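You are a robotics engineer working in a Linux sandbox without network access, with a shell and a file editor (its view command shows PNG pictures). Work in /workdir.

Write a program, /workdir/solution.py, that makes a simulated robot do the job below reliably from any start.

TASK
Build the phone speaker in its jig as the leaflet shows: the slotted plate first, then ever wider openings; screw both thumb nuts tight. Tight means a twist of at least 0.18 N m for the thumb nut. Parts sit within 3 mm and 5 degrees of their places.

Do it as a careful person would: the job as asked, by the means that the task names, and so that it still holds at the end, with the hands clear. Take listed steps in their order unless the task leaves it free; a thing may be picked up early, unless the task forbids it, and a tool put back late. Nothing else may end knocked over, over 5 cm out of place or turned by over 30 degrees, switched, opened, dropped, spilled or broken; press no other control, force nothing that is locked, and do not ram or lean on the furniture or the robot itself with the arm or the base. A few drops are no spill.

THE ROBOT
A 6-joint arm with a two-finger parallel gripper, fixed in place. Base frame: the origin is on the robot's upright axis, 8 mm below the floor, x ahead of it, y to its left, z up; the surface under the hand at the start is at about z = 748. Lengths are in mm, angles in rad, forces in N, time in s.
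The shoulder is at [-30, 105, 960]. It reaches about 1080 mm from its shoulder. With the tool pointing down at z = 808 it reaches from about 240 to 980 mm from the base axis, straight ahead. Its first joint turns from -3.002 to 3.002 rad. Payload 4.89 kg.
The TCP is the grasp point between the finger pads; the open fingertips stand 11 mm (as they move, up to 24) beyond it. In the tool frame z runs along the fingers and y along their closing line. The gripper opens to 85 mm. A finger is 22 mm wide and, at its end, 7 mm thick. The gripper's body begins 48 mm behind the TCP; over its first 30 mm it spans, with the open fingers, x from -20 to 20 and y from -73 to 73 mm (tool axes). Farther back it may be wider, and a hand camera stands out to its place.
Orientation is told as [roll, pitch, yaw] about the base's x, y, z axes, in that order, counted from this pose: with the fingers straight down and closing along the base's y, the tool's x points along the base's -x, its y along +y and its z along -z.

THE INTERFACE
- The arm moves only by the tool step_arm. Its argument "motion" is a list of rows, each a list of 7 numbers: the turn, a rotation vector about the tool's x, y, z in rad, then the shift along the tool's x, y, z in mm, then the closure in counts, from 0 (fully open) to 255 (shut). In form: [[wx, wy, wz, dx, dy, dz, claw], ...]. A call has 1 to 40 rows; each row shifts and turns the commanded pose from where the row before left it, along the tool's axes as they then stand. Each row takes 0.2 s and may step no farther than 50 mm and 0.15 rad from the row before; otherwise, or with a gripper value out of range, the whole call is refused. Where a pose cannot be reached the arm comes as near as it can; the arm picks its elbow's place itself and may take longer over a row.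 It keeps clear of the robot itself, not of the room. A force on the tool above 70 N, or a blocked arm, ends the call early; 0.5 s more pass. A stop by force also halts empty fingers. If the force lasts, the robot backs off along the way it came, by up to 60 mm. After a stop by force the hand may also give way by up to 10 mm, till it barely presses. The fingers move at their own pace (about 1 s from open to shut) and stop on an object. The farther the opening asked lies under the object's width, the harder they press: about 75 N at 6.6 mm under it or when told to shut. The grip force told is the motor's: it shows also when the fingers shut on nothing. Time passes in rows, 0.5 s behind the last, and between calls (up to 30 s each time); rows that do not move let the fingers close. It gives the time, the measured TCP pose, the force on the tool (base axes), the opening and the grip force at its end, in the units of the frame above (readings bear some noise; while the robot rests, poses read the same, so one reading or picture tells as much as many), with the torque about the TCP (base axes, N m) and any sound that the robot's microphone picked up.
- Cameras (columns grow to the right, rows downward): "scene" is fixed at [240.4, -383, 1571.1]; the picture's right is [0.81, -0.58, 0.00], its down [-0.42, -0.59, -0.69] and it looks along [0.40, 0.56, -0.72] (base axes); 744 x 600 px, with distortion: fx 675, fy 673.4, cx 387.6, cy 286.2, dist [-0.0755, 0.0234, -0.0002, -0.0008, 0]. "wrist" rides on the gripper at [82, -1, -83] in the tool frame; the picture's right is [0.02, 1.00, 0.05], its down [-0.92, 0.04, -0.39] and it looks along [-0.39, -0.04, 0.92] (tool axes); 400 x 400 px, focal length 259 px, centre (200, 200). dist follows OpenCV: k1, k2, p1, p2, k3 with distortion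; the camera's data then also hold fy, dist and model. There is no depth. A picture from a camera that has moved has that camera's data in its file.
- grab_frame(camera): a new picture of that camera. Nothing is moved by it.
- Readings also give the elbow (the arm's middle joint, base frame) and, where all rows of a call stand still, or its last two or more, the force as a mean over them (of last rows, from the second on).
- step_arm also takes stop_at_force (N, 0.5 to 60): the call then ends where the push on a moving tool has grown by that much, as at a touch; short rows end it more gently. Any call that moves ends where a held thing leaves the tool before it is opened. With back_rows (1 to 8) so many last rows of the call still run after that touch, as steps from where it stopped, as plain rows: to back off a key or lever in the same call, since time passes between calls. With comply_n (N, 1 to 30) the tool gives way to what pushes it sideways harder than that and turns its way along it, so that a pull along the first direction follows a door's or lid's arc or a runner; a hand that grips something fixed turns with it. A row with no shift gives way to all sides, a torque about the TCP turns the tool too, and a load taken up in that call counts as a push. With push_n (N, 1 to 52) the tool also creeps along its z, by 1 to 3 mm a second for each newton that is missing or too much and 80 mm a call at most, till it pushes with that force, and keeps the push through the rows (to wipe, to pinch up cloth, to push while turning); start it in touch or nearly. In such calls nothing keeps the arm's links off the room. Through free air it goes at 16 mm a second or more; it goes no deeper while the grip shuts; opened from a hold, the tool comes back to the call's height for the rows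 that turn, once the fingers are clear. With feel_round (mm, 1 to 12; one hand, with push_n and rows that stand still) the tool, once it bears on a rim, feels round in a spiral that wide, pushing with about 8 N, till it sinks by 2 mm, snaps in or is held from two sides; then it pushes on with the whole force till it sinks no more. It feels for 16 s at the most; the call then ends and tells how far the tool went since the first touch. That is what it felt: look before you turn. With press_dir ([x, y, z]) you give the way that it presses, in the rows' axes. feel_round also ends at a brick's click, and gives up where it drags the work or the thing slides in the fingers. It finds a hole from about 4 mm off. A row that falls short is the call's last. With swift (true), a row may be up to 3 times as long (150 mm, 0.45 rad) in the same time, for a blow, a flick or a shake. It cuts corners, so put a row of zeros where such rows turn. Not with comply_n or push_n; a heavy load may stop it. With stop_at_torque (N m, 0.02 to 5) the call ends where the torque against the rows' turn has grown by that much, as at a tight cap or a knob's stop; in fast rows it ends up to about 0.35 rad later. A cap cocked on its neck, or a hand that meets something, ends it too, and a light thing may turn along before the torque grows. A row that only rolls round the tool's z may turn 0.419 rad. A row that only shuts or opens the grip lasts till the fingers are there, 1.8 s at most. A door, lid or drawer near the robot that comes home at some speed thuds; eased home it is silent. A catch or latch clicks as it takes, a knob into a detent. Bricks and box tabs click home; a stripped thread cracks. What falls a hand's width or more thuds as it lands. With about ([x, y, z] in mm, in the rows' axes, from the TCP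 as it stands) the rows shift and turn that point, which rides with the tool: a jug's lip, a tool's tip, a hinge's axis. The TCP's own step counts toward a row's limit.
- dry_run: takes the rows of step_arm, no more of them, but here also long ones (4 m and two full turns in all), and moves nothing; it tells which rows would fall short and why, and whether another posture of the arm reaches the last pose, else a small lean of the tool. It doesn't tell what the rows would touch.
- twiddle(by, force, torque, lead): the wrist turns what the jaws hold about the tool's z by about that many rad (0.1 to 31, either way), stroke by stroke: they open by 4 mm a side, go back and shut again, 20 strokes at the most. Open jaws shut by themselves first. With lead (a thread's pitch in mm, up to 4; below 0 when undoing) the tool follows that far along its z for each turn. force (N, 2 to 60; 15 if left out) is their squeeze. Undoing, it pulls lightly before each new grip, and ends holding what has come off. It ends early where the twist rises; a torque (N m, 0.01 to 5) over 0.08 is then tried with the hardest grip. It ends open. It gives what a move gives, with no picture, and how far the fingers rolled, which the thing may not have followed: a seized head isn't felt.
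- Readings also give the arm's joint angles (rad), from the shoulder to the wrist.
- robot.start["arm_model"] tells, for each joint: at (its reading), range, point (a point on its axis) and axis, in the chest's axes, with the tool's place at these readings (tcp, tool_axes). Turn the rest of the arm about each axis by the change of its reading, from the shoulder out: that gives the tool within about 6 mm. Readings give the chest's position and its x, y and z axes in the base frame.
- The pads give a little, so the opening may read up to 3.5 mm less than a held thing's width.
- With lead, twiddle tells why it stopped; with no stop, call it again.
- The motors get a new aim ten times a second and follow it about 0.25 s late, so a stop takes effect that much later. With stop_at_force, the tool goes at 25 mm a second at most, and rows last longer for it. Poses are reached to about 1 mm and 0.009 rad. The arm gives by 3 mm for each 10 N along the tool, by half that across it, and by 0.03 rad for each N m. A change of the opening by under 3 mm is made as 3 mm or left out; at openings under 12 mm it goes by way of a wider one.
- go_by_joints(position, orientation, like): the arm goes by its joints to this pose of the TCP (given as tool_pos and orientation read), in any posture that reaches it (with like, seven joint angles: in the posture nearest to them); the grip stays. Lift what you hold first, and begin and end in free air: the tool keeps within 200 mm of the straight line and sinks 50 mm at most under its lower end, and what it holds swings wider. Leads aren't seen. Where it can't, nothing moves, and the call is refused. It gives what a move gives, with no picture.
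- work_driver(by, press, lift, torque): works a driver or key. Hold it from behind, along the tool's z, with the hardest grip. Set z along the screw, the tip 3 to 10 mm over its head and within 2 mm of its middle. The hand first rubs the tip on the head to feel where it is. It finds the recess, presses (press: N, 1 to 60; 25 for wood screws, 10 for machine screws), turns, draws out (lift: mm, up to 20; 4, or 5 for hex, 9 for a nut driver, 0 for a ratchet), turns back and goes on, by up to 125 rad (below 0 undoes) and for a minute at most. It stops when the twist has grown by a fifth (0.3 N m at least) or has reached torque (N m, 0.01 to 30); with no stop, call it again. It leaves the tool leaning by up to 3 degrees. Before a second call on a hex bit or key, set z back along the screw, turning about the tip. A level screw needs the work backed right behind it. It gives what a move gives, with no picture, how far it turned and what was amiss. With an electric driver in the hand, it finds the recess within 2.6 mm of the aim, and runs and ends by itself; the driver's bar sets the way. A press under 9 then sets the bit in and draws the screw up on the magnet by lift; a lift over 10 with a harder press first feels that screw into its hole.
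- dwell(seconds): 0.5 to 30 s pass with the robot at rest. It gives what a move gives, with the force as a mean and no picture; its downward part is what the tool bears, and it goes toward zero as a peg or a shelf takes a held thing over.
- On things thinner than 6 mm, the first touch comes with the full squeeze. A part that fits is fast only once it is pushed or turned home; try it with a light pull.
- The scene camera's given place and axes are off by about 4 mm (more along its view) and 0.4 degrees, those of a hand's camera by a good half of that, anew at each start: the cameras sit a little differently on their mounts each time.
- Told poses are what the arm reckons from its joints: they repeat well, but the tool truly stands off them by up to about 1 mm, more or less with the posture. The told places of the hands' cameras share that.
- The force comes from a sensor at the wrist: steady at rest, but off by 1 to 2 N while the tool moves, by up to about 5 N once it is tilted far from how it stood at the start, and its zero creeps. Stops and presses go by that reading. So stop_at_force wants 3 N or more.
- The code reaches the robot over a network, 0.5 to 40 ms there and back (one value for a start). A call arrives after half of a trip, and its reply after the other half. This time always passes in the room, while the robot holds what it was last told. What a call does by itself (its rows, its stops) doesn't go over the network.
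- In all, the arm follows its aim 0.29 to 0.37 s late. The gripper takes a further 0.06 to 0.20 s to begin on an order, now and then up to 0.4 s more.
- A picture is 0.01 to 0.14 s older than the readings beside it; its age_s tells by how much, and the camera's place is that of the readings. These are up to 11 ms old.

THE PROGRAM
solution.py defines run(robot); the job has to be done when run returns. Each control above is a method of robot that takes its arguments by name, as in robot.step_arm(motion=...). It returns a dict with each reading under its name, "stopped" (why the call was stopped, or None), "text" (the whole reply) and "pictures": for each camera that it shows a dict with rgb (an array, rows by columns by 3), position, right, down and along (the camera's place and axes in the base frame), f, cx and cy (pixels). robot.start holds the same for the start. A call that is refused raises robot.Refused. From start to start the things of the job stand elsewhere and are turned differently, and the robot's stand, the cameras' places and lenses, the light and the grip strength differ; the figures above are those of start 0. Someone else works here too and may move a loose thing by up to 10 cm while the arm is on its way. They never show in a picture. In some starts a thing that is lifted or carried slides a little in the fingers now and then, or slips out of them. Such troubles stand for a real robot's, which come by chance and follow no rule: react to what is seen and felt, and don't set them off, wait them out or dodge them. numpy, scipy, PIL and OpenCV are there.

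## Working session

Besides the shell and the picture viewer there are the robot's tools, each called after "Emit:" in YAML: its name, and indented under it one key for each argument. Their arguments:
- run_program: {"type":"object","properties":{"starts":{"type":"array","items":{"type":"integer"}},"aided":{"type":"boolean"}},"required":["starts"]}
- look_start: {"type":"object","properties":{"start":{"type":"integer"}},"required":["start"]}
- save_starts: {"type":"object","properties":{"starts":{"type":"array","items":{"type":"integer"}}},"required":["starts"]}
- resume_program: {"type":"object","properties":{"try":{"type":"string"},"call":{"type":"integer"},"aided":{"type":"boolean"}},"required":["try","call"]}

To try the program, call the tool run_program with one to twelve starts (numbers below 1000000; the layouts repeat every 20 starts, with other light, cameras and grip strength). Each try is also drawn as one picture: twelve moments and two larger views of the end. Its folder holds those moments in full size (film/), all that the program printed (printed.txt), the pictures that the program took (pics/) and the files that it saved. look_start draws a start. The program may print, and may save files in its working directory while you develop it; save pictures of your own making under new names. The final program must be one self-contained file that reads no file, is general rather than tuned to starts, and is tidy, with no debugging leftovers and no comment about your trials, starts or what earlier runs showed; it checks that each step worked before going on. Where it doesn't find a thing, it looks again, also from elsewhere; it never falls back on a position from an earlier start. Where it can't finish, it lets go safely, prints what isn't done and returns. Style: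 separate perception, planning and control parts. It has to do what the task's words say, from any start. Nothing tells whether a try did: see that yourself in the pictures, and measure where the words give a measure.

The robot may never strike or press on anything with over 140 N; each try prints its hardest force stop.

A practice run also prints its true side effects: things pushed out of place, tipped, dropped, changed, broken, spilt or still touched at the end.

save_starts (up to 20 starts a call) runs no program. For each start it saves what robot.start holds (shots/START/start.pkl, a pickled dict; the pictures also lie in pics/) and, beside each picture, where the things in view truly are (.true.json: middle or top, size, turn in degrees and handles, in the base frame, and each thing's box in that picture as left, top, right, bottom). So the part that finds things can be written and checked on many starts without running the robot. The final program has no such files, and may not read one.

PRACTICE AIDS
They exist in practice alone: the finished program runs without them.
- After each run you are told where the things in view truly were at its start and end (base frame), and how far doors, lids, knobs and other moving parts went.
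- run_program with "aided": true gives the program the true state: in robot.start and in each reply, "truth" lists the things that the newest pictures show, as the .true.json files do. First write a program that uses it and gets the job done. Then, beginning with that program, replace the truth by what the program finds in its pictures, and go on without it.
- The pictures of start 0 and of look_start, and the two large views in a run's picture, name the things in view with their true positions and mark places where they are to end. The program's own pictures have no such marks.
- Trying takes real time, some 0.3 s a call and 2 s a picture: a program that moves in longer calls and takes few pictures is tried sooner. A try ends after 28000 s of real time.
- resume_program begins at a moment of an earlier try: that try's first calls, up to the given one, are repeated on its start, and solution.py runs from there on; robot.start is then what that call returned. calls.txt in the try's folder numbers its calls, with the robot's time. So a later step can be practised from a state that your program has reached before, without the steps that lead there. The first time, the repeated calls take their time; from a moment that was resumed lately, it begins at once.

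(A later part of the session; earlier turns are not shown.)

```bash
cd /workdir; cat src/d_plan.py src/e_arm.py
```

```text
# ======================================================================================
# Planning
# ======================================================================================

WRIST_LIMIT = 2.85


def tool_pose(position, yaw, lean=0.0):
    """The tool pointing down; a lean above zero turns the wrist camera toward the vertical."""
    return Pose(rotation(yaw * UP) @ FINGERS_DOWN @ rotation([0, lean, 0]), np.array(position, float))


def arm_heading(position):
    """About the angle of the arm's first joint when the tool is at this position."""
    x, y = position[0] - 60.0, position[1]
    return np.arctan2(y, x) - np.arcsin(min(1.0, 135.0 / np.hypot(x, y)))


def wrist_turn(pose):
    """About how far the arm's last joint stands from the middle of its range at this tool pose."""
    return wrap(pose.yaw + np.pi - arm_heading(pose.p))


def interpolate(start, end, step):
    """Poses along the straight line to `end`, turning the way that keeps the last joint within its range."""
    sweep = wrist_turn(end) - wrist_turn(start) + wrap(arm_heading(end.p) - arm_heading(start.p))
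    lean = rotation_vector(start.R.T @ rotation(-sweep * UP) @ end.R)
    turn = 0.13
    count = int(np.ceil(max(1, np.linalg.norm(end.p - start.p) / step, (abs(sweep) + np.linalg.norm(lean)) / turn)))
    return [Pose(rotation(share * sweep * UP) @ start.R @ rotation(share * lean), start.p + share * (end.p - start.p))
            for share in np.arange(1, count + 1) / count]


def viewpoint(mount, target, distance, yaw, lean=0.15):
    """The tool pose from which the wrist camera has the target in the middle of its unobstructed field."""
    camera = tool_pose(np.zeros(3), yaw, lean) @ mount
    return tool_pose(target - camera.apply(distance * unit(np.array([0.0, -0.25, 1.0]))), yaw, lean)


def overhead(mount, target, distance, yaw):
    """The upright tool pose that puts the wrist camera straight above the target."""
    return tool_pose(target + distance * UP, yaw).shifted(*-mount.p)


def tool_yaw(pose):
    return wrap(pose.yaw + np.pi)


@dataclass(frozen=True)
class Box:
    pose: Pose
    low: np.ndarray
    high: np.ndarray

    def distance(self, points):
        local = self.pose.local(points)
        beyond = np.maximum(self.low - local, local - self.high)
        return float((np.linalg.norm(np.maximum(beyond, 0), axis=1) + np.minimum(beyond.max(axis=1), 0)).min())


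@dataclass
class Bench:
    """What is known of the work. The jig's frame lies on the speaker's back, with y pointing away from the robot."""
    jig: Pose
    scale: float
    loose: list
    stack: list = field(default_factory=list)

    def place(self, point):
        return self.jig.apply(self.scale * np.asarray(point, float))

    def stud_tip(self, side):
        return self.place([side * STUD_OFFSET, 0, STUD_HEIGHT])

    def seat(self, shape):
        """The next part at the height where it belongs."""
        height = sum(plate.thickness for plate in [*self.stack, shape])
        return Part(shape, self.jig.raised(self.scale * height), self.scale)

    def stroke_yaw(self, side):
        """The tool's yaw over this stud that leaves the wrist the longest clockwise turn."""
        return arm_heading(self.stud_tip(side)) + WRIST_LIMIT

    @property
    def heading(self):
        return self.jig.yaw + np.pi / 2

    @property
    def board_height(self):
        return self.jig.p[2] - self.scale * BACK.thickness

    @property
    def floors(self):
        """The heights of the board and of the table under it."""
        return self.board_height, self.board_height - self.scale * BOARD_THICKNESS

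    @property
    def travel_height(self):
        return self.stud_tip(1)[2] + 55.0

    def note(self, parts):
        """Takes in newer sightings of loose parts."""
        for part in parts:
            self.loose = [old for old in self.loose if not same_thing(old, part)] + [part]

    def forget(self, part):
        self.loose = [old for old in self.loose if not same_thing(old, part)]

    def obstacles(self):
        """Boxes around the loose parts, the jig's fences, the stack, its studs and the leaflet behind the board."""
        x, y = PLATE_LENGTH / 2, PLATE_WIDTH / 2
        blocks = [(part.pose, part.shape.points.min(axis=0) - part.shape.thickness * UP, part.shape.points.max(axis=0))
                  for part in self.loose]
        blocks += [(self.jig, (-x - 9, -y - 9, -BACK.thickness), (x + 9, y + 9, RISER_HEIGHT - BACK.thickness)),
                   (self.jig, (-x, -y, -BACK.thickness), (x, y, sum(plate.thickness for plate in self.stack)))]
        blocks += [(self.jig, (at - 4, -4, 0), (at + 4, 4, STUD_HEIGHT)) for at in (-STUD_OFFSET, STUD_OFFSET)]
        leaflet = Pose(self.jig.R @ rotation([-0.45, 0, 0]), self.place([0, 238, -BACK.thickness - BOARD_THICKNESS]))
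        blocks.append((leaflet, (-280, 0, 0), (280, 50, 320)))
        return [Box(pose, self.scale * np.array(low), self.scale * np.array(high)) for pose, low, high in blocks]


def same_thing(a, b):
    return a.shape is b.shape and (a.shape is not NUT or np.linalg.norm((a.pose.p - b.pose.p)[:2]) < 20)


@dataclass(frozen=True)
class Grasp:
    """A pinch: `pose` has the tool's axes and lies on the part's top face, midway between the fingers."""
    pose: Pose
    width: float
    opening: float
    depth: float
    cost: float

    def tool(self, depth, opening):
        """The tool pose that puts the fingertips this far below the part's top face."""
        return self.pose.shifted(z=depth - fingertip_reach(opening))

    @property
    def sweep(self):
        """Lines along the fingertips, side by side over the ground that they pass as they close."""
        across = np.linspace(self.width / 2 + 3, self.opening / 2 + FINGER_THICKNESS + 1, 7)
        return self.pose.apply([[(x, y, self.depth) for x in range(-13, 14, 2)] for y in (*-across[::-1], *across)])

    def likeness(self, other):
        """1 if both put the fingers in the same places, and less the more they differ."""
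        return max(np.exp(-abs(self.sweep - sweep).max() / 10) for sweep in (other.sweep, other.sweep[::-1, ::-1]))


def plate_pinches(shape):
    """Where a plate can be pinched across its width, as (x, low y, high y, cost)."""
    edge = PLATE_WIDTH / 2
    if shape is SLOTTED:
        return [(0, -edge, NOTCH[3][1], 0)] + [(x, -edge, NOTCH[2][1], 3) for x in (-25, 25)]
    end, rail, _ = shape.points[shape.section == Shape.OPENING].max(axis=0)
    shifts = range(-30, 31, 10)
    return ([(x, -edge, edge, abs(x) / 15) for x in shifts]
            + [(x, *span, 3 + abs(x) / 15) for x in shifts if abs(x) + 15 < end for span in ((-edge, -rail), (rail, edge))])


def grasp_options(part):
    if part.shape is NUT:
        pinches, turns, depths = [(0, -NUT_RADIUS, NUT_RADIUS, 0)], np.radians(range(0, 360, 15)), (-3.0, -7.0)
    else:
        pinches, turns, depths = plate_pinches(part.shape), (0.0, np.pi), (3.0, -1.5)
    for (x, low, high, cost), turn, (gap, tight), (overhang, shallow) in product(
            pinches, turns, ((6.0, 0.0), (3.0, 1.5)), zip(depths, (0.0, 2.0))):
        pose = Pose(part.pose.R @ FINGERS_DOWN, part.place([x, (low + high) / 2, 0])).turned(turn)
        width = part.scale * (high - low)
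        yield Grasp(pose, width, width + 2 * gap, part.thickness + overhang, cost + tight + shallow)


def choose_grasp(part, obstacles, failures, view=None):
    """The grasp with room for the hand that is unlike those that failed; a view shows what else is in the way."""
    def cost(grasp):
        tool = grasp.tool(grasp.depth, grasp.opening)
        hand = tool.apply(gripper_points(grasp.opening))
        room = min(box.distance(hand) for box in obstacles)
        turn = wrist_turn(tool)
        return (grasp.cost + 2.0 * max(0.0, 4.0 - room) + 0.3 * abs(turn - 0.7) + 100.0 * (abs(turn) > WRIST_LIMIT)
                + (3.0 * (grasp.depth - 6.0) * clutter(view, grasp.sweep) if view else 0.0)
                + 8.0 * sum(grasp.likeness(failure) for failure in failures))

    return min(grasp_options(part), key=cost)


def aiming_offsets():
    """Sideways shifts to try, in this order, when a hole doesn't find its stud."""
    ring = [(1, 0), (-1, 0), (0, 1), (0, -1), (1, 1), (-1, -1), (1, -1), (-1, 1), (2, 0), (-2, 0)]
    return [1.3 * np.array([x, y, 0.0]) for x, y in [(0, 0), (0, 0), *ring]]


# ======================================================================================
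# Control
# ======================================================================================

class StepFailed(Exception):
    """A step did not work; the hand is left in a state from which the step can be tried again."""


class Arm:
    """Moves the tool to poses in the base frame and keeps the newest readings."""

    def __init__(self, robot):
        self.robot = robot
        self.reading = robot.start
        self.aim = self.pose
        self.claw = self.counts(self.opening)
        self.correction = Pose()
        self.mount = self.pose.inverse() @ self.look().told

    @property
    def pose(self):
        turn = Rotation.from_euler("xyz", self.reading["orientation"]).as_matrix()
        return Pose(turn @ FINGERS_DOWN, np.array(self.reading["tool_pos"], float))

    @property
    def twist(self):
        return float(self.reading["torque"][2])

    @property
    def room_to_roll(self):
        return WRIST_LIMIT - float(self.reading["joint angles"][-1])

    @property
    def opening(self):
        return float(self.reading["grip_width"])

    @property
    def holding(self):
        return self.reading["grip_force"] > 10 and self.opening > 2

    @staticmethod
    def counts(opening):
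        return int(np.clip(round(255 * (1 - opening / FULL_OPENING)), 0, 255))

    def look(self):
        picture = self.robot.grab_frame(camera="wrist")["pictures"]["wrist"]
        return View(picture, self.pose, self.opening, self.correction)

    def look_from_scene(self):
        return View(self.robot.grab_frame(camera="scene")["pictures"]["scene"])

    def move(self, *waypoints, step=35.0, **options):
        """Goes through the waypoints; returns False if the arm was stopped on the way."""
        poses = [self.aim]
        for waypoint in waypoints:
            poses += interpolate(poses[-1], waypoint, step)
        changes = [before.inverse() @ after for before, after in zip(poses, poses[1:])]
        rows = [[*rotation_vector(change.R).tolist(), *change.p.tolist(), self.claw] for change in changes]
        for first in range(0, len(rows), 40):
            self.reading = self.robot.step_arm(motion=rows[first:first + 40], **options)
            if self.reading["stopped"]:
                self.aim = self.pose
                return False
        self.aim = poses[-1]
        return True

    def settle(self, goal, tolerance=0.45):
        """Goes to a nearby pose and corrects the aim until the measured pose agrees with it."""
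        self.move(goal)
        for _ in range(5):
            shift, turn = goal.p - self.pose.p, rotation_vector(goal.R @ self.pose.R.T)
            miss = goal.apply(20 * UP) - self.pose.apply(20 * UP)
            if np.linalg.norm(miss[:2]) + 40 * abs(turn[2]) < tolerance and abs(shift[2]) < 1.0:
                break
            self.move(nudged(self.aim, 0.6 * np.concatenate([miss[:2], shift[2:], turn])))

    def feel(self, goal, force, step=5.0):
        """Goes slowly toward a pose; returns True if the tool touched something first."""
        return not self.move(goal, step=step, stop_at_force=force)

    def set_opening(self, opening):
        self.claw = self.counts(opening)
        self.move(self.aim)

    def roll(self, angle, step=0.35, **options):
        """Turns the tool clockwise about its own axis; returns False if it was stopped on the way."""
        count = int(np.ceil(angle / step))
        self.reading = self.robot.step_arm(motion=[[0, 0, angle / count, 0, 0, 0, self.claw]] * count, **options)
        self.aim = self.pose
        return not self.reading["stopped"]
```

```bash
cd /workdir; cat src/f_task.py; cat dev/wrap.py
```

```text
def likely_places(arm):
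    """Where to look for the jig: first where the scene camera shows plates, then all over the arm's front."""
    height = 770.0
    plates = find_plates(arm.look_from_scene(), [600.0, 0.0, height], 750.0, USUAL_SCALE)
    if plates:
        middle = np.mean([plate.pose.p[:2] for plate in plates], axis=0)
        for nearer in (60.0, 160.0):
            yield np.array([*middle - nearer * unit(middle), height])
    for heading in (0.0, 0.45, 0.9, -0.45, -0.9):
        yield np.array([620.0 * np.cos(heading), 620.0 * np.sin(heading), height])


def find_jig(arm):
    """Returns a view from high above the board and the speaker's back as that view shows it."""
    for place in likely_places(arm):
        goal = viewpoint(arm.mount, place, 420.0, np.arctan2(place[1], place[0]))
        arm.move(arm.aim.at_height(goal.p[2]), goal)
        view = arm.look()
        plates = max((find_plates(view, place + rise * UP, 400.0, USUAL_SCALE) for rise in (0, -20, 20)), key=len)
        if plates:
            place[2] = np.median([plate.pose.p[2] for plate in plates]) - 4.0
            back = find_back(view, place, 330.0, USUAL_SCALE)
            if back:
                away = back.pose.R[:2, 1] @ back.pose.p[:2] > 0
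                return view, back if away else replace(back, pose=back.pose.turned(np.pi))
    raise StepFailed("the jig was not found")


def survey(arm):
    """Finds the jig and the loose parts, calibrates the wrist camera on them and takes the height by touch."""
    overview, back = find_jig(arm)
    bench = Bench(back.pose, USUAL_SCALE, [])
    views = [overview]
    for x in (-225, 225, 0):
        arm.move(viewpoint(arm.mount, bench.place([x, 70, 0]), 320.0, bench.heading))
        views.append(arm.look())
    sightings = [(view, plate) for view in views for plate in find_plates(view, bench.place([0, 90, 4]), 400.0, USUAL_SCALE)]
    factor = size_factor(sightings)
    bench.note(resized(view, plate, factor) for view, plate in sorted(sightings, key=lambda pair: pair[1].support))
    back = resized(overview, back, factor)
    for turn in (-np.pi / 2, np.pi / 2):
        arm.move(tool_pose(back.pose.p + 140 * UP, bench.heading + turn))
        views.append(arm.look())
    arm.correction, (*plates, back) = calibrate(views, [*bench.loose, back], Pose())
    bench = Bench(Pose.level(back.pose.p, back.pose.yaw), back.scale, [])

    arm.claw = arm.counts(25.0)
    touch = tool_pose(bench.jig.p + fingertip_reach(25.0) * UP, bench.heading + np.pi / 2)
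    arm.move(touch.raised(30))
    if not arm.feel(touch.raised(10), 4) and not arm.feel(touch.raised(-10), 4, step=1.0):
        raise StepFailed("the fingers did not find the speaker's back")
    bench.jig = bench.jig.at_height(arm.pose.p[2] - fingertip_reach(arm.opening))
    arm.move(arm.aim.at_height(bench.travel_height))

    undersides = [plate.pose.p[2] - plate.thickness for plate in plates]
    error = bench.board_height + bench.scale * RISER_HEIGHT - np.percentile(undersides, 65)
    arm.correction = Pose(p=-error * arm.mount.R[2]) @ arm.correction
    nuts = [nut for view in views[1:4] for nut in find_nuts(view, bench.place([0, 90, 2]), 450.0, bench.scale)]
    bench.note(replace(part, pose=part.pose.raised(error)) for part in [*plates, *nuts])
    return bench


class Builder:
    """Carries out the leaflet's steps and checks each of them."""
    ATTEMPTS = 7
    TWIST = 0.26

    def __init__(self, arm, bench):
        self.arm, self.bench = arm, bench
        self.failed_grasps = []

    def travel(self, goal):
        """Goes to a pose by way of a height that clears the studs."""
        up, over = (pose.at_height(max(pose.p[2], self.bench.travel_height)) for pose in (self.arm.aim, goal))
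        if not self.arm.move(up, up, over, over, goal):
            raise StepFailed(self.arm.reading["stopped"])

    def look_from(self, pose):
        self.travel(pose)
        return self.arm.look()

    def require_hold(self):
        if not self.arm.holding:
            raise StepFailed("the part left the fingers")

    def search(self, shape, near):
        """Returns a loose part of this shape, looking around for one if none is known."""
        bench = self.bench
        spots = [(0, 60), (-240, 60), (240, 60), (240, -120), (0, -120), (-240, -120), (-450, 60), (450, 60)]
        places = [near, *sorted((bench.place([x, y, 0]) for x, y in spots), key=lambda at: np.linalg.norm(at - near))]
        while not any(part.shape is shape for part in bench.loose):
            if not places:
                raise StepFailed(f"the {shape.name} was not found")
            place = np.array([*places.pop(0)[:2], bench.board_height])
            self.arm.claw = 0
            view = self.look_from(viewpoint(self.arm.mount, place, 340.0, bench.heading))
            for height in (40, -10, 15):
                if shape is NUT:
                    found = find_nuts(view, place + height * UP, 330.0, bench.scale)
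                else:
                    found = find_plates(view, place + height * UP, 330.0, bench.scale, PLATES[len(bench.stack):])
                bench.note(found)
        return min((part for part in bench.loose if part.shape is shape), key=lambda part: np.linalg.norm(part.pose.p - near))

    def refit(self, views, part):
        """The loose part as these close views show it."""
        part = fit_nut(views, part, self.bench.floors) if part.shape is NUT else fit_part(views, part)
        if edge_support(views[-1:], part) < LIKELY:
            raise StepFailed(f"the {part.shape.name} is no longer where it was")
        return part

    def pick(self, part):
        """Grips a loose part; returns it with its pose in the tool's frame."""
        arm, bench = self.arm, self.bench
        bench.forget(part)
        grasp = choose_grasp(part, bench.obstacles(), self.failed_grasps)
        arm.claw = arm.counts(grasp.opening)
        above = self.look_from(viewpoint(arm.mount, part.pose.p, 230.0, tool_yaw(grasp.pose), lean=0.0))
        part = self.refit([above], part)
        grasp = choose_grasp(part, bench.obstacles(), self.failed_grasps, above)
        arm.claw = arm.counts(grasp.opening)
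        seen = self.refit([above, self.look_from(grasp.tool(-30.0, grasp.opening))], part)
        grasp, part = replace(grasp, pose=seen.pose @ part.pose.inverse() @ grasp.pose), seen

        self.failed_grasps.append(grasp)
        depth = grasp.depth
        if arm.feel(grasp.tool(depth, grasp.opening), 5):
            depth = grasp.pose.local(arm.pose.p)[2] + fingertip_reach(grasp.opening) - 1.0
        if depth < 4.5:
            raise StepFailed("something is in the fingers' way")
        arm.settle(grasp.tool(depth, grasp.width), 0.8)
        arm.set_opening(grasp.width - 7.0)
        if not arm.holding or abs(arm.opening - grasp.width + 1.0) > 3.0:
            arm.set_opening(grasp.opening)
            raise StepFailed(f"the fingers did not close on the {part.shape.name}")
        self.failed_grasps.clear()
        in_hand = arm.pose.inverse() @ part.pose
        centring = Pose(p=np.array([0.0, -arm.pose.local(grasp.pose.p)[1], 0.0]))
        return replace(part, pose=centring @ in_hand)

    def measure_stud(self, side, yaw):
        """Looks straight down on a stud and moves the jig's frame to agree with it."""
        bench = self.bench
        for distance in (130.0, 130.0, 160.0):
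            tip = bench.stud_tip(side)
            found = find_stud(self.look_from(overhead(self.arm.mount, tip, distance, yaw)), tip, bench.scale)
            if found is not None:
                bench.jig = Pose(bench.jig.R, bench.jig.p + found - tip)
                if np.linalg.norm(found - tip) < 3.0:
                    return
        raise StepFailed("a stud is not where the jig should hold it")

    def look_at_held_plate(self, held):
        self.require_hold()
        view, tool = self.arm.look(), self.arm.pose
        best = fit_part([view], replace(held, pose=tool @ held.pose))
        for pitch, slide in product((0.1, -0.1, 0.2, -0.2, 0.35, -0.35, 0.0), (0, -9, 9)):
            if best.support < SURE:
                slid = Pose(rotation([0, pitch, 0]) @ held.pose.R, held.pose.p + [slide, 0, 0])
                best = max(best, fit_part([view], replace(held, pose=tool @ slid)), key=lambda part: part.support)
        if best.support < LIKELY:
            raise StepFailed("the plate cannot be made out in the fingers")
        return replace(best, pose=tool.inverse() @ best.pose)

    def lower_onto_studs(self, held):
        arm, bench = self.arm, self.bench
        if held.shape is not SLOTTED and held.pose.R[0, 0] < 0:
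            held = replace(held, pose=held.pose.turned(np.pi))
        on_tips = bench.jig.at_height(bench.stud_tip(1)[2] + held.thickness)
        self.travel(on_tips.raised(25) @ held.pose.inverse())
        held = self.look_at_held_plate(held)
        for offset in aiming_offsets():
            arm.settle(on_tips.shifted(*offset).raised(2.5) @ held.pose.inverse())
            self.require_hold()
            arm.feel(arm.aim.raised(-11), 6, step=1.0)
            held = self.look_at_held_plate(held)
            holes = (arm.pose @ held.pose).apply([[-STUD_OFFSET, 0, 0], [STUD_OFFSET, 0, 0]])
            if holes[:, 2].max() < on_tips.p[2] - 4.5:
                break
            arm.move(arm.aim.raised(on_tips.p[2] + 3 - holes[:, 2].min()))
        else:
            raise StepFailed("the holes did not find the studs")

        overhang = max(0.0, fingertip_reach(arm.opening) - held.pose.p[2] - held.thickness)
        bottom = arm.pose.p[2] + bench.seat(held.shape).pose.p[2] - (arm.pose @ held.pose).p[2] + overhang + 1.0
        for _ in range(3):
            if not arm.feel(arm.aim.at_height(bottom), 12) or not arm.holding:
                break
        arm.set_opening(arm.opening + 7.0)

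    def is_seated(self, shape):
        """Checks by eye that the plate lies on the stack, and presses it down if it hangs on the studs."""
        arm, bench = self.arm, self.bench
        for _ in range(3):
            seat = bench.seat(shape)
            arm.move(arm.aim.at_height(max(arm.aim.p[2], bench.stud_tip(1)[2] + 45)))
            arm.claw = 0
            view = self.look_from(overhead(arm.mount, bench.stud_tip(1), 130.0, bench.heading + np.pi / 2))
            plate = fit_part([view], seat, (3.0, 2.0, 1.0, 0.8))
            offset = seat.pose.inverse() @ plate.pose
            if plate.support > LIKELY and np.linalg.norm(offset.p) < 4.0 and offset.tilt < 0.04:
                bench.jig = Pose.level(bench.jig.p, plate.pose.yaw)
                return True
            rises = np.arange(6.0, bench.stud_tip(1)[2] - seat.pose.p[2] + 6.0, 6.0)
            plate = max([plate, *(fit_part([view], replace(seat, pose=seat.pose.raised(rise))) for rise in rises)],
                        key=lambda part: part.support)
            offset = seat.pose.inverse() @ plate.pose
            if plate.support < SURE or np.linalg.norm(offset.p[:2]) > 4.0 or offset.p[2] < 0:
                return False
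            arm.claw = arm.counts(bench.scale * PLATE_WIDTH - 2 * FINGER_THICKNESS)
            self.travel(tool_pose(plate.pose.p + 35 * UP, bench.heading + np.pi / 2))
            arm.feel(arm.aim.at_height(seat.pose.p[2] + 20), 15)
        return False

    def let_go(self, place):
        """Sets down whatever the fingers hold, over a free place, and lifts the hand."""
        arm = self.arm
        if arm.holding:
            with suppress(StepFailed):
                self.travel(place.raised(30))
                arm.feel(place.raised(-30), 5)
        arm.set_opening(arm.opening + 8.0)
        arm.move(arm.aim.at_height(max(arm.aim.p[2], self.bench.travel_height)))

    def add_plate(self, shape):
        near = self.bench.jig.p
        for _ in range(self.ATTEMPTS):
            self.measure_stud(1, self.bench.heading + np.pi / 2)
            part = self.search(shape, near)
            try:
                held = self.pick(part)
            except StepFailed:
                near = part.pose.p
                continue
            origin = self.arm.pose
            try:
                self.lower_onto_studs(held)
            except StepFailed:
                self.let_go(origin)
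            near = self.arm.pose.p
            if self.is_seated(shape):
                self.bench.stack.append(shape)
                return
        raise StepFailed(f"the {shape.name} could not be put on")

    def start_thread(self, held, side):
        """Lowers the nut until it stands deeper than it does on the stud's end, and gives it its first turn."""
        arm, bench = self.arm, self.bench
        on_end = tool_pose(bench.stud_tip(side) + held.thickness * UP, bench.stroke_yaw(side)).shifted(*-held.pose.p)
        self.travel(on_end.raised(12))

        def touch_height(offset):
            self.require_hold()
            arm.settle(on_end.shifted(*offset).raised(2.5), 0.6)
            touched = arm.feel(arm.aim.raised(-9), 4, step=0.6)
            self.require_hold()
            if not touched:
                raise StepFailed("the nut missed the stud")
            return arm.pose.p[2]

        on_end = on_end.at_height(touch_height([0, 4.5, 0]))
        for offset in aiming_offsets():
            arm.move(arm.aim.at_height(on_end.p[2] + 2.5))
            if touch_height(offset) < on_end.p[2] - 0.8:
                arm.roll(arm.room_to_roll, step=0.2, push_n=4, stop_at_torque=0.15)
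                if arm.pose.p[2] < on_end.p[2] - 1.5:
                    arm.set_opening(arm.opening + 10.0)
                    return
        raise StepFailed("the nut did not find its stud")

    def nut_is_on(self, side):
        """Checks by eye for a nut on this stud, and moves the jig's frame to agree with it."""
        bench, tip = self.bench, self.bench.stud_tip(side)
        view = self.look_from(overhead(self.arm.mount, tip, 140.0, bench.stroke_yaw(side)))
        nut = fit_part([view], Part(NUT, Pose(p=tip + 10 * UP), bench.scale), (4.0, 2.0, 1.0, 0.8), LEVEL_AND_UNTURNED)
        shift = (nut.pose.p - tip) * [1, 1, 0]
        if nut.support < LIKELY or np.linalg.norm(shift) > 4.0 or not is_brass(face_colour(view, nut)):
            return False
        bench.jig = Pose(bench.jig.R, bench.jig.p + shift)
        return True

    def tighten(self, side):
        """Runs the nut down stroke by stroke, then turns on in small steps until the twist is reached."""
        arm, bench = self.arm, self.bench
        width = 2 * NUT_RADIUS * bench.scale
        top = bench.stud_tip(side) + bench.scale * (NUT_HEIGHT - 2.6) * UP
        seated = bench.seat(NUT).pose.p[2]
        for _ in range(12):
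            grip = tool_pose(top + (fingertip_reach(width) - 10.0 * bench.scale) * UP, bench.stroke_yaw(side))
            arm.claw = arm.counts(width + 10.0)
            if np.linalg.norm(arm.aim.p - grip.p) > 10:
                self.travel(grip.raised(18))
                arm.feel(grip, 5)
            arm.settle(grip, 0.9)
            idle = arm.twist
            arm.set_opening(width - 9.0)
            self.require_hold()
            room = arm.room_to_roll
            arm.roll(room, push_n=4, stop_at_torque=0.12)
            while arm.holding and arm.room_to_roll > 0.1 and arm.twist - idle < self.TWIST:
                arm.roll(0.1, step=0.05)
            tight = arm.twist - idle >= self.TWIST
            top[2] = max(seated, top[2] - bench.scale * THREAD_PITCH * (room - arm.room_to_roll) / (2 * np.pi))
            arm.set_opening(width + 10.0)
            if tight and top[2] < seated + 1.5:
                return
            if tight:
                raise StepFailed("the nut binds before it is down")
        raise StepFailed("the nut turns without getting tight")

    def add_nut(self, side):
        near = self.bench.stud_tip(side)
        for _ in range(self.ATTEMPTS):
            if self.nut_is_on(side):
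                with suppress(StepFailed):
                    return self.tighten(side)
                continue
            self.measure_stud(side, self.bench.stroke_yaw(side))
            part = self.search(NUT, near)
            try:
                held = self.pick(part)
            except StepFailed:
                near = part.pose.p
                continue
            origin = self.arm.pose
            try:
                self.start_thread(held, side)
            except StepFailed:
                self.let_go(origin)
            near = self.arm.pose.p
        raise StepFailed("a thumb nut could not be screwed on")


def run(robot):
    arm = Arm(robot)
    builder = Builder(arm, survey(arm))
    for shape in PLATES[len(builder.bench.stack):]:
        builder.add_plate(shape)
    for side in (1, -1):
        builder.add_nut(side)
    builder.travel(arm.aim.raised(150))
    return builder


# ---- development recorder ----
import pickle as _pickle, time as _time, traceback as _tb
np.set_printoptions(precision=2, suppress=True, linewidth=200)
_LOG = []
def log(*a): _LOG.append(' '.join(str(x) for x in a))
def fp(p): return f"{p.p} rv{np.degrees(rotation_vector(rotation(-p.yaw*UP)@p.R@(np.eye(3) if p.R[2,2]>0 else np.diag([1,-1,-1.]))))[:2]} yaw {np.degrees(p.yaw):.2f}"
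class _Rec:
    def __init__(s, robot):
        s._r = robot; s.start = robot.start; s.Refused = robot.Refused; s.shots = []; s.last = robot.start; s.n = 0
    def __getattr__(s, name):
        f = getattr(s._r, name)
        def call(**kw):
            r = f(**kw); s.n += 1
            if name == 'grab_frame':
                s.shots.append((s.n, r['pictures'][kw['camera']], {k: v for k, v in s.last.items() if k != 'pictures'}, r.get('truth')))
                log(f"  #{s.n} shot {len(s.shots)-1} {kw['camera']}")
            elif name != 'dry_run':
                s.last = r
                std = ('t:', 'tool_pos', 'orientation', 'force:', 'torque:', 'grip_', 'joint', 'elbow', 'chest', 'truth')
                extra = ' | '.join(l for l in r['text'].splitlines() if not l.startswith(std))
                o = {k: (round(v, 2) if isinstance(v, float) else v) for k, v in kw.items() if k != 'motion'}
                log(f"  #{s.n} t{r['t']} {name[:4]}{len(kw.get('motion', []))} {o or ''} p{r['tool_pos']} o{r['orientation']} F{r['force']} T{r['torque']} w{r['grip_width']} g{r['grip_force']} {extra}".replace(', ', ','))
            return r
        return call
def _fmt(x):
    if isinstance(x, Part): return f"<{x.shape.name} {fp(x.pose)} s{x.support:.2f}>"
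    if isinstance(x, Pose): return f"<{fp(x)}>"
    if isinstance(x, Shape): return x.name
    if isinstance(x, Grasp): return f"<grasp {fp(x.pose)} w{x.width:.1f} o{x.opening:.1f} d{x.depth:.1f} c{x.cost:.1f}>"
    if isinstance(x, Bench): return f"<bench {fp(x.jig)} L{x.scale*160:.2f} {_fmt(x.loose)}>"
    if isinstance(x, (list, tuple)): return '[' + ' '.join(_fmt(y) for y in x) + ']'
    if isinstance(x, (float, np.floating)): return f"{x:.2f}"
    if isinstance(x, (np.ndarray, int, bool, np.bool_, str, type(None))): return str(x)
    return '.'
_STATE = {}
def _trace(owner, name, args=True):
    f = owner[name] if isinstance(owner, dict) else getattr(owner, name)
    def g(*a, **k):
        if not isinstance(owner, dict):
            log('>>', name, _fmt(a[1:]) if args else '')
            b = a[0].bench
            _STATE[_REC.n] = dict(name=name, jig=(b.jig.R, b.jig.p), scale=b.scale, stack=len(b.stack), corr=(a[0].arm.correction.R, a[0].arm.correction.p),
                                  loose=[(p.shape.name, p.pose.R, p.pose.p) for p in b.loose], shot=len(_REC.shots))
        try: r = f(*a, **k)
        except StepFailed as e:
            log('!!', name, 'FAILED', e); raise
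        log('<<', name, _fmt(r), ('moved ' + str(r - a[1])) if name == 'find_stud' and r is not None else '')
        return r
    if isinstance(owner, dict): owner[name] = g
    else: setattr(owner, name, g)
for _n in ('survey', 'find_jig', 'find_stud', 'choose_grasp', 'size_factor', 'find_nuts'): _trace(globals(), _n)
for _n in [n for n, v in vars(Builder).items() if callable(v) and n not in ('__init__', 'travel', 'look_from', 'require_hold', 'rise')]: _trace(Builder, _n)
_run = run
def run(robot):
    global _REC
    rec = _REC = _Rec(robot); t0 = _time.time()
    try:
        _run(rec)
    except BaseException:
        log(_tb.format_exc()); print(_tb.format_exc()[-300:])
    finally:
        log('real', _time.time() - t0)
        open('log.txt', 'w').write('\n'.join(_LOG) + '\n'); _pickle.dump(rec.shots, open('shots.pkl', 'wb')); _pickle.dump(_STATE, open('state.pkl', 'wb'))
```

```bash
cd /workdir; ls runs | tail -20; cat dev/lg.sh; cat dev/sum.py; cat dev/lib.py; cat dev/mkstate.py; python dev/sum.py runs/012_*
```

```text
004_start5
005_start7
008_start100
008_start101
008_start103
008_start107
009_start100
009_start101
009_start103
009_start7
010_start100
011_start100
012_start102
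012_start104
012_start105
012_start106
012_start108
012_start109
012_start110
012_start111
#!/bin/bash
# compact log: lg.sh run from to
sed -n "${2:-1},${3:-9999}p" /workdir/runs/$1/log.txt | sed -E "s/the force on the tool changed by as much as was asked/FORCE/; s/; the commanded pose.*//; s/mean force/mF/; s/'//g; s/stop_at_//g; s/ +/ /g; s/, size: [^]]*\]//g; s/, box: [^]]*\]//g; s/name: //g" | cut -c1-${4:-260}
import sys,re,glob
for d in sys.argv[1:]:
    L=open(d+'/log.txt').read().splitlines(); out=[]; cur=None; n='0'; ref=None; shot=0
    print('==',d[5:],L[-1][:9],end=' ')
    for i,l in enumerate(L):
        m=re.match(r'  #(\d+)',l)
        if m: n=m.group(1)
        if ' shot ' in l: shot=l.split()[2]
        z=re.search(r' p\[[^]]*,([\d.]+)\]',l); T=re.search(r' T\[[^]]*,([-\d.]+)\]',l)
        if l.startswith('>> add_'): out.append('|'+l[7:].replace('plate','').replace('horn ','').replace(' ','').replace('slotted','0').replace('[','').replace(']',''))
        if l.startswith('>> '): cur=l.split()[1]
        if l.startswith('RAMP'): break
        if l.startswith('<< find_stud'):
            v=[abs(float(x)) for x in re.findall(r'-?\d+\.\d*',l.split('moved')[-1])]
            if not v or max(v)>2: out.append('stud'+str(v[:2]))
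        if l.startswith('<< pick') or l.startswith('<< look_at_held'):
            v=[float(x) for x in re.findall(r'-?\d+\.\d*',l[l.index('['):])]
            if not l.startswith('<< pick') and (max(abs(a-b) for a,b in zip(v[:3],ref))>2 or abs(v[4])>2 or v[-1]<.7): out.append('h(%.1f %.1f %.1f p%.1f s%.2f)#%s'%(v[0]-ref[0],v[1]-ref[1],v[2]-ref[2],v[4],v[-1],n))
            ref=v
        if "'stop_at_force': 6" in l and 'left the' not in l:
            if 'stopped' in l: out.append('PECK')
        elif cur=='start_thread' and ("'stop_at_force': 4" in l or 'push_n' in l) and 'left the' not in l:
            if 'z0' not in globals() or z0 is None: z0=float(z.group(1))
            else: out.append(('r' if 'push_n' in l else '')+'%.1f'%(float(z.group(1))-z0))
        elif 'push_n' in l: out.append('~'+('T' if 'torque grew' in l else 'STOP' if 'stopped' in l else ''))
        elif 'stopped' in l and '#' in l and cur: out.append('stop#'+n+(' LEFT' if 'left the tool' in l else '')+(' LIMIT' if 'limit' in l else ''))
        if l.startswith('>> start_thread'): z0=None
        if l.startswith('<< tighten'): out.append('T='+re.search(r' T\[[^]]*,([-\d.]+)\]',L[i-2]).group(1))
        if l.startswith('!!') and not L[i-1].startswith('!!'): out.append('\n     '+l.replace('FAILED ','')+f' #{n} s{shot} l{i}')
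        if l.startswith('<< is_seated False'): out.append('NOT-SEATED')
        if 'sound' in l or 'heard' in l: out.append('SOUND:'+[x for x in l.split('|') if 'sound' in x or 'heard' in x][0][-40:])
    print(' '.join(out).replace('~ ','~'))
import glob,pickle,json,time,sys
for f in sorted(glob.glob('/workdir/src/*.py')): exec(compile(open(f).read(),f,'exec'))
np.set_printoptions(precision=2,suppress=True,linewidth=170)
def toolpose(r): return Pose(Rotation.from_euler('xyz',r['orientation']).as_matrix()@FINGERS_DOWN,np.array(r['tool_pos'],float))
def load(run):
    S=pickle.load(open(f'/workdir/runs/{run}/shots.pkl','rb'))
    return S,[View(s[1],toolpose(s[2]) if s[1]['rgb'].shape[0]==400 else None,s[2]['grip_width']) for s in S]
def draw(view,parts,k=2,gain=1.3,mask=True):
    im=cv2.resize(np.clip(view.image[:,:,::-1]*gain,0,255).astype('uint8'),None,fx=k,fy=k,interpolation=cv2.INTER_CUBIC)
    if mask:
        cs,_=cv2.findContours(cv2.resize(view.clear,None,fx=k,fy=k,interpolation=0),cv2.RETR_LIST,cv2.CHAIN_APPROX_SIMPLE); cv2.drawContours(im,cs,-1,(255,0,0),1)
    for p in parts:
        for u in (view.project(p.place(p.shape.points))+.5)*k-.5: cv2.circle(im,(int(round(u[0])),int(round(u[1]))),1 if k>1.5 else 0,(0,255,0),-1)
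    return im
def sheet(ims,n,name='a'):
    ims=list(ims)
    while len(ims)%n: ims.append(ims[0]*0)
    cv2.imwrite(f'/workdir/dev/{name}.png',np.vstack([np.hstack(ims[i:i+n]) for i in range(0,len(ims),n)]))
import sys,pickle
st=pickle.load(open(f'/workdir/runs/{sys.argv[1]}/state.pkl','rb'))[int(sys.argv[2])]
P=lambda R,p: f"Pose(np.array({R.tolist()}),np.array({p.tolist()}))"
open('/workdir/dev/state_gen.py','w').write(f'''

def survey(arm):
    arm.correction = {P(*st['corr'])}
    by = {{s.name: s for s in PLATES + [NUT]}}
    return Bench({P(*st['jig'])}, {st['scale']}, [{', '.join(f"Part(by[{n!r}], {P(R,p)}, {st['scale']})" for n,R,p in st['loose'])}], PLATES[:{st['stack']}])
''')
print(st['name'],st['stack'],[n for n,_,_ in st['loose']])
== 012_start102 real 336. |0 |1 
     !! refit the horn plate 1 is no longer where it was #46 s15 l84 |2 |3 |4 stop#139 
     !! pick something is in the fingers' way #139 s38 l260 stop#150 
     !! pick something is in the fingers' way #150 s43 l284 stop#165 
     !! pick the fingers did not close on the horn plate 4 #168 s50 l315 
     !! search the horn plate 4 was not found #188 s60 l340
== 012_start104 real 1226 |0 |1 |2 |3 |4 |5 PECK PECK PECK PECK PECK |6 |7 |nut1 -2.0 r-2.9 ~~~~~~T T=0.32 |nut-1 
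     !! refit the thumb nut is no longer where it was #325 s69 l562 stop#336 
     !! pick something is in the fingers' way #336 s74 l592 -2.0 r-3.0 ~~~~~~T T=0.29
== 012_start105 real 1538 |0 |1 |2 |3 |4 |5 |6 |7 |nut1 -1.0 r-2.4 ~~~~~~~T ~T T=0.46 |nut-1 
     !! refit the thumb nut is no longer where it was #330 s64 l557 -0.8 r-1.8 ~~~~~~~T ~T T=0.52
== 012_start106 real 1804 |0 |1 |2 |3 NOT-SEATED |4 |5 |6 |7 |nut1 -1.1 r-2.2 ~~~~~~~T ~T T=0.84 |nut-1 stop#339 
     !! pick something is in the fingers' way #339 s71 l588 -0.8 -0.7 -0.5 0.5 -0.6 0.2 -0.7 0.2 -0.6 0.3 -0.8 0.2 
     !! start_thread the nut did not find its stud #406 s76 l675 stop#408 -0.9 r-1.8 ~~~~~~~T ~T T=0.93
== 012_start108 real 1510 |0 |1 |2 |3 |4 stop#122 LEFT 
     !! lower_onto_studs stopped in row 9: the held thing left the tool; the commanded pose is now the measured one #122 s34 l235 NOT-SEATED |5 |6 |7 |nut1 -0.7 -0.7 -0.4 -0.8 r-1.8 ~~~~~~~T T=0.23 |nut-1 -0.9 r-1.9 ~~~~~~~T T=0.27
== 012_start109 real 1341 |0 |1 |2 |3 |4 |5 |6 |7 |nut1 -1.4 r-2.2 ~~~~~~T T=0.29 |nut-1 stop#280 -1.5 r-2.4 ~~~~~~T T=0.27
== 012_start110 real 1354 |0 |1 |2 |3 |4 |5 |6 |7 |nut1 -1.8 r-2.8 ~~~~~~T T=0.27 |nut-1 -1.9 r-2.9 ~~~~~~T T=0.34
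== 012_start111 real 1821 |0 |1 PECK |2 |3 |4 |5 |6 |7 |nut1 stop#233 LEFT SOUND:0.07,-0.04,0.01] w17.3 g0.1 heard: thud  
     !! start_thread stopped in row 8: the held thing left the tool; the commanded pose is now the measured one #233 s60 l442 stop#247 LEFT SOUND:[-0.03,0.02,0.0] w16.9 g0.1 heard: thud  
     !! start_thread stopped in row 11: the held thing left the tool; the commanded pose is now the measured one #247 s64 l475 -2.2 r-3.2 ~~~~~T T=0.3 |nut-1 1.8 2.0 1.9 2.2 2.4 2.3 2.6 2.5 2.1 2.2 2.4 2.6 
     !! start_thread the nut did not find its stud #386 s76 l665 stop#388 stud[0.2, 5.0] stud[1.4, 2.3] 
     !! refit the thumb nut is no longer where it was #408 s85 l716 
     !! refit the thumb nut is no longer where it was #418 s90 l744 0.0 -0.2 -0.1 0.1 0.0 -0.1 -0.1 0.2 0.0 -0.1 -0.3 0.0 
     !! start_thread the nut did not find its stud #480 s95 l827 stop#482 0.0 0.0 0.0 0.1 0.1 -0.2 0.0 -0.1 -0.1 -0.1 0.0 -0.2 
     !! start_thread the nut did not find its stud #544 s100 l913 stop#546 
     !! refit the thumb nut is no longer where it was #558 s105 l946 
     !! refit the thumb nut is no longer where it was #568 s110 l974
```

View /workdir/start0/pics/000_scene.png

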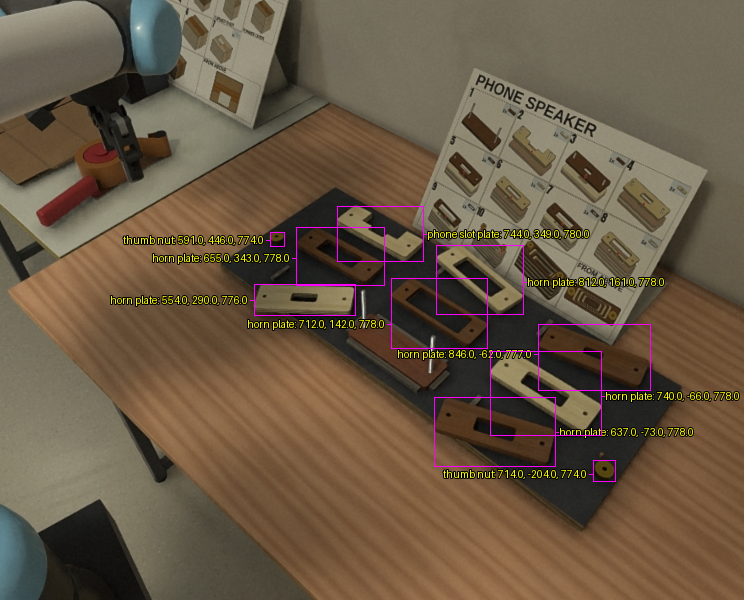

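```bash
cd /workdir; dev/lg.sh 012_start102 70 125 330
```

```text
<< is_seated True 
<< add_plate None 
>> add_plate [horn plate 1]
>> measure_stud [1 1.44]
 #43 t72.4 step5 p[627.0,-91.5,889.7] o[-0.002,0.003,1.433] F[-0.7,-0.5,0.8] T[0.07,-0.09,0.0] w85.3 g0.0 
 #44 shot 14 wrist
<< find_stud [ 619.81 -170.13 841.72] moved [-0.8 -0. 0. ]
<< measure_stud None 
>> search [horn plate 1 [ 629.5 -104.75 760.54]]
<< search <horn plate 1 [835.89 73.8 764.55] rv[-3.19 -0.12] yaw 71.37 s0.79> 
>> pick [<horn plate 1 [835.89 73.8 764.55] rv[-3.19 -0.12] yaw 71.37 s0.79>]
<< choose_grasp <grasp [835.89 73.8 764.55] rv[3.19 0.12] yaw -108.63 w55.1 o67.1 d11.9 c0.0> 
 #45 t75.8 step13 p[849.5,118.7,910.5] o[-0.003,0.002,1.248] F[-0.4,-0.6,-0.4] T[0.07,-0.05,0.0] w67.2 g0.0 mF: [0.05,-0.01,-0.14]
 #46 shot 15 wrist
>> refit [[.] <horn plate 1 [835.89 73.8 764.55] rv[-3.19 -0.12] yaw 71.37 s0.79>]
!! refit FAILED the horn plate 1 is no longer where it was
!! pick FAILED the horn plate 1 is no longer where it was
>> measure_stud [1 1.44]
 #47 t79.2 step13 p[626.0,-91.8,889.5] o[-0.001,0.003,1.434] F[0.7,0.3,0.5] T[-0.05,0.11,0.0] w67.2 g0.1 
 #48 shot 16 wrist
<< find_stud [ 620.01 -170.03 841.72] moved [0.2 0.1 0. ]
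<< measure_stud None 
>> search [horn plate 1 [835.89 73.8 764.55]]
 #49 t83.3 step18 p[897.7,60.6,994.2] o[0.0,0.141,-0.108] F[0.1,-0.2,-0.4] T[0.03,0.03,-0.01] w85.3 g0.0 out of reach,approached as far as the arm can: row 16 (row 16: joint 3 at its end (1 is at the shoulder); short by 7.0 mm and 0.035 rad)
 #50 shot 17 wrist
<< search <horn plate 1 [749.24 81.69 766.86] rv[ 3.38 -2.09] yaw 59.98 s0.74> 
>> pick [<horn plate 1 [749.24 81.69 766.86] rv[ 3.38 -2.09] yaw 59.98 s0.74>]
<< choose_grasp <grasp [749.24 81.69 766.86] rv[-3.38 2.09] yaw -120.02 w55.1 o67.1 d11.9 c0.0> 
 #51 t89.2 step15 p[765.2,116.4,910.3] o[-0.009,-0.002,1.079] F[-0.5,0.5,0.3] T[-0.07,-0.06,0.0] w67.2 g0.1 mF: [-0.23,0.34,0.03]
 #52 shot 18 wrist
>> refit [[.] <horn plate 1 [749.24 81.69 766.86] rv[ 3.38 -2.09] yaw 59.98 s0.74>]
<< refit <horn plate 1 [749.56 82.41 766.19] rv[0.68 1.29] yaw 60.68 s0.85> 
<< choose_grasp <grasp [749.56 82.41 766.19] rv[-0.68 -1.29] yaw -119.32 w55.1 o67.1 d11.9 c0.0> 
 #53 t91.5 step8 p[744.2,76.1,810.2] o[0.005,0.021,1.087] F[-0.5,-0.4,0.0] T[0.06,-0.06,0.0] w67.2 g0.2 
 #54 shot 19 wrist
>> refit [[. .] <horn plate 1 [749.56 82.41 766.19] rv[0.68 1.29] yaw 60.68 s0.85>]
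<< refit <horn plate 1 [749.11 82.32 765.17] rv[0.89 0.39] yaw 60.67 s0.81> 
 #55 t94.1 step9 {force: 5} p[743.4,75.5,767.4] o[0.009,0.011,1.087] F[-0.3,-0.1,0.3] T[0.01,-0.04,0.01] w67.2 g0.0 
 #56 t95.0 step1 p[743.3,75.4,770.3] o[0.009,0.011,1.087] F[0.1,-0.6,0.0] T[0.07,0.03,0.0] w67.2 g0.0 
 #57 t95.8 step1 p[746.5,79.2,772.4] o[0.012,-0.002,1.07] F[-0.2,-0.2,-0.7] T[0.04,-0.02,-0.01] w67.2 g0.0 
 #58 t96.8 step1 p[747.7,81.3,773.4] o[0.016,0.005,1.064] F[0.1,-0.3,0.2] T[0.04,0.02,-0.01] w67.2 g0.0 
 #59 t97.7 step1 p[749.0,82.0,773.3] o[0.018,0.005,1.061] F[-0.3,-0.1,0.2] T[0.0,-0.04,-0.01] w67.2 g0.0 
 #60 t99.9 step1 p[749.0,82.0,773.6] o[0.016,0.005,1.061] F[-0.2,-0.2,0.3] T[0.0,-0.03,0.0] w55.1 g47.1 mF: [-0.34,-0.25,0.65]
<< pick <horn plate 1 [-0.38 0. 8.43] rv[-0.02 -0.1 ] yaw -179.88 s0.81> 
>> lower_onto_studs [<horn plate 1 [-0.38 0. 8.43] rv[-0.02 -0.1 ] yaw -179.88 s0.81>]
 #61 t103.3 step14 p[627.4,-115.4,879.8] o[-0.007,0.0,1.466] F[0.7,0.2,-0.3] T[-0.03,0.11,0.01] w55.1 g46.7 
>> look_at_held_plate [<horn plate 1 [-0.38 0. 8.43] rv[0.02 0.1 ] yaw 0.12 s0.81>]
 #62 shot 20 wrist
<< look_at_held_plate <horn plate 1 [-0.69 -0.22 9.14] rv[ 1.43 -0.1 ] yaw 0.17 s0.92> 
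 #63 t104.3 step1 p[627.9,-115.5,859.7] o[0.012,0.005,1.466] F[0.1,0.1,2.7] T[0.04,0.09,-0.01] w55.1 g46.6 
 #64 t105.2 step1 p[627.5,-109.4,860.0] o[0.023,0.0,1.452] F[0.3,-1.3,0.6] T[0.04,0.03,0.01] w55.1 g46.4 
 #65 t106.0 step1 p[628.6,-107.5,860.9] o[0.023,0.0,1.442] F[-0.3,-0.2,-1.0] T[0.03,-0.04,0.0] w55.1 g46.5 
 #66 t106.9 step1 p[628.9,-106.1,861.8] o[0.023,0.0,1.442] F[0.3,-0.1,-0.4] T[0.01,0.04,0.0] w55.1 g46.8 
 #67 t107.8 step1 p[628.5,-105.4,862.5] o[0.028,0.007,1.441] F[0.4,-0.6,-0.4] T[0.08,0.05,-0.02] w55.1 g46.3 
 #68 t108.7 step1 p[628.5,-105.3,862.1] o[0.028,0.005,1.442] F[0.6,-0.4,-0.6] T[0.05,0.07,0.0] w55.1 g46.9 
 #69 t111.6 step11 {force: 6} p[628.5,-105.4,851.0] o[0.025,0.002,1.436] F[0.2,-0.1,-0.7] T[0.0,0.02,0.01] w55.1 g46.1 
```

```bash
cd /workdir; grep -n "reach" runs/012_start*/log.txt | cut -c1-330 | head -20; dev/lg.sh 012_start102 225 262 300
```

```text
runs/012_start102/log.txt:93:  #49 t83.3 step18  p[897.7,60.6,994.2] o[0.0,0.141,-0.108] F[0.1,-0.2,-0.4] T[0.03,0.03,-0.01] w85.3 g0.0 out of reach,approached as far as the arm can: row 16 (row 16: joint 3 at its end (1 is at the shoulder); short by 7.0 mm and 0.035 rad)
runs/012_start102/log.txt:268:  #142 t213.5 step18  p[840.5,-330.7,988.9] o[-0.002,0.127,-0.025] F[0.4,0.5,0.5] T[-0.07,0.07,0.01] w84.8 g0.2 out of reach,approached as far as the arm can: row 16 (row 16: joint 3 at its end (1 is at the shoulder); short by 27.0 mm and 0.122 rad)
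runs/012_start102/log.txt:292:  #153 t236.2 step18  p[839.6,-330.5,984.4] o[0.002,0.14,0.024] F[0.2,-0.3,-0.4] T[0.05,0.05,-0.02] w85.3 g0.1 out of reach,approached as far as the arm can: row 15 (row 15: joint 3 at its end (1 is at the shoulder); short by 12.0 mm and 0.052 rad)
runs/012_start102/log.txt:323:  #171 t273.9 step18  p[838.3,-338.8,986.1] o[0.0,0.133,0.012] F[-0.1,-0.3,-0.3] T[0.04,0.01,-0.01] w85.3 g0.0 out of reach,approached as far as the arm can: row 15 (row 15: joint 3 at its end (1 is at the shoulder); short by 10.0 mm and 0.035 rad)
runs/012_start104/log.txt:575:  #330 t505.9 step28  p[354.3,792.2,991.0] o[0.0,0.138,0.792] F[0.6,0.4,-0.1] T[-0.05,0.09,0.01] w85.2 g0.1 out of reach,approached as far as the arm can: row 25 (row 25: joint 3 at its end (1 is at the shoulder); short by 5.0 mm and 0.035 rad)
 #123 t178.5 step1 p[629.0,-104.6,862.5] o[0.016,0.01,1.458] F[0.7,-0.4,-0.5] T[0.04,0.1,-0.01] w55.6 g53.5 
 #124 t181.4 step11 {force: 6} p[628.9,-104.4,851.2] o[0.016,0.01,1.458] F[0.8,-0.3,-0.1] T[0.02,0.1,0.01] w55.6 g53.4 
>> look_at_held_plate [<horn plate 3 [-0.01 -0.35 9.4 ] rv[ 1.04 -0.46] yaw 1.81 s0.89>]
 #125 shot 33 wrist
<< look_at_held_plate <horn plate 3 [-0.04 0.1 9.19] rv[ 1.36 -0.29] yaw 1.76 s0.80> 
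 #126 t183.9 step9 {force: 12} p[629.1,-105.1,809.6] o[0.009,0.009,1.457] F[0.1,0.6,5.8] T[-0.01,-0.23,0.01] w55.6 g53.7 
 #127 t185.4 step1 p[629.0,-105.2,809.6] o[0.009,0.009,1.456] F[-0.6,0.2,0.5] T[-0.04,-0.08,0.0] w62.9 g0.4 mF: [-0.54,0.33,0.74]
<< lower_onto_studs None 
>> is_seated [horn plate 3]
 #128 t186.7 step3 p[627.9,-104.9,882.5] o[0.019,0.009,1.464] F[0.1,0.0,0.5] T[0.0,0.02,0.0] w62.9 g0.1 
 #129 t188.4 step5 p[625.2,-103.5,886.1] o[-0.007,0.0,1.462] F[0.4,0.5,0.0] T[-0.08,0.05,-0.01] w84.8 g0.0 
 #130 shot 34 wrist
<< is_seated True 
<< add_plate None 
>> add_plate [horn plate 4]
>> measure_stud [1 1.43]
 #131 t190.1 step5 p[625.2,-103.5,886.0] o[-0.007,0.0,1.462] F[-0.7,0.5,0.0] T[-0.08,-0.1,0.01] w84.8 g0.0 
 #132 shot 35 wrist
<< find_stud [ 619.6 -170. 841.72] moved [-0.5 0.3 0. ]
<< measure_stud None 
>> search [horn plate 4 [ 629.2 -104.95 760.54]]
 #133 t194.5 step18 p[695.5,-126.4,992.7] o[0.0,0.145,-0.106] F[-0.1,-0.3,-0.5] T[0.03,0.0,-0.01] w84.8 g0.1 mF: [-0.05,-0.13,-0.26]
 #134 shot 36 wrist
<< search <horn plate 4 [ 790.74 -336.55 768.28] rv[-0.16 0.05] yaw 79.29 s0.99> 
>> pick [<horn plate 4 [ 790.74 -336.55 768.28] rv[-0.16 0.05] yaw 79.29 s0.99>]
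<< choose_grasp <grasp [ 790.74 -336.55 768.28] rv[ 0.16 -0.05] yaw -100.71 w55.1 o67.1 d11.9 c0.0> 
 #135 t200.8 step17 p[803.7,-296.3,912.2] o[-0.009,0.005,1.413] F[-0.3,0.5,0.6] T[-0.09,-0.04,0.0] w66.7 g0.1 mF: [-0.06,0.18,0.4]
 #136 shot 37 wrist
>> refit [[.] <horn plate 4 [ 790.74 -336.55 768.28] rv[-0.16 0.05] yaw 79.29 s0.99>]
<< refit <horn plate 4 [ 792.87 -338.38 767.03] rv[1.54 1.48] yaw 79.11 s0.71> 
<< choose_grasp <grasp [ 792.87 -338.38 767.03] rv[-1.54 -1.48] yaw -100.89 w55.1 o67.1 d11.9 c0.0> 
 #137 t203.2 step8 p[799.3,-343.7,812.2] o[0.019,0.03,1.412] F[1.0,-0.3,0.8] T[0.03,0.14,0.0] w66.7 g0.2 
 #138 shot 38 wrist
>> refit [[. .] <horn plate 4 [ 792.87 -338.38 767.03] rv[1.54 1.48] yaw 79.11 s0.71>]
<< refit <horn plate 4 [ 792.47 -338.5 765.91] rv[-0.18 0.7 ] yaw 79.20 s0.88> 
 #139 t205.6 step9 {force: 5} p[798.2,-344.1,781.0] o[-0.004,0.019,1.412] F[-0.2,-0.1,0.3] T[0.01,-0.01,-0.01] w66.7 g0.0 stopped in row 9: FORCE
!! pick FAILED something is in the fingers way
>> measure_stud [1 1.43]
```

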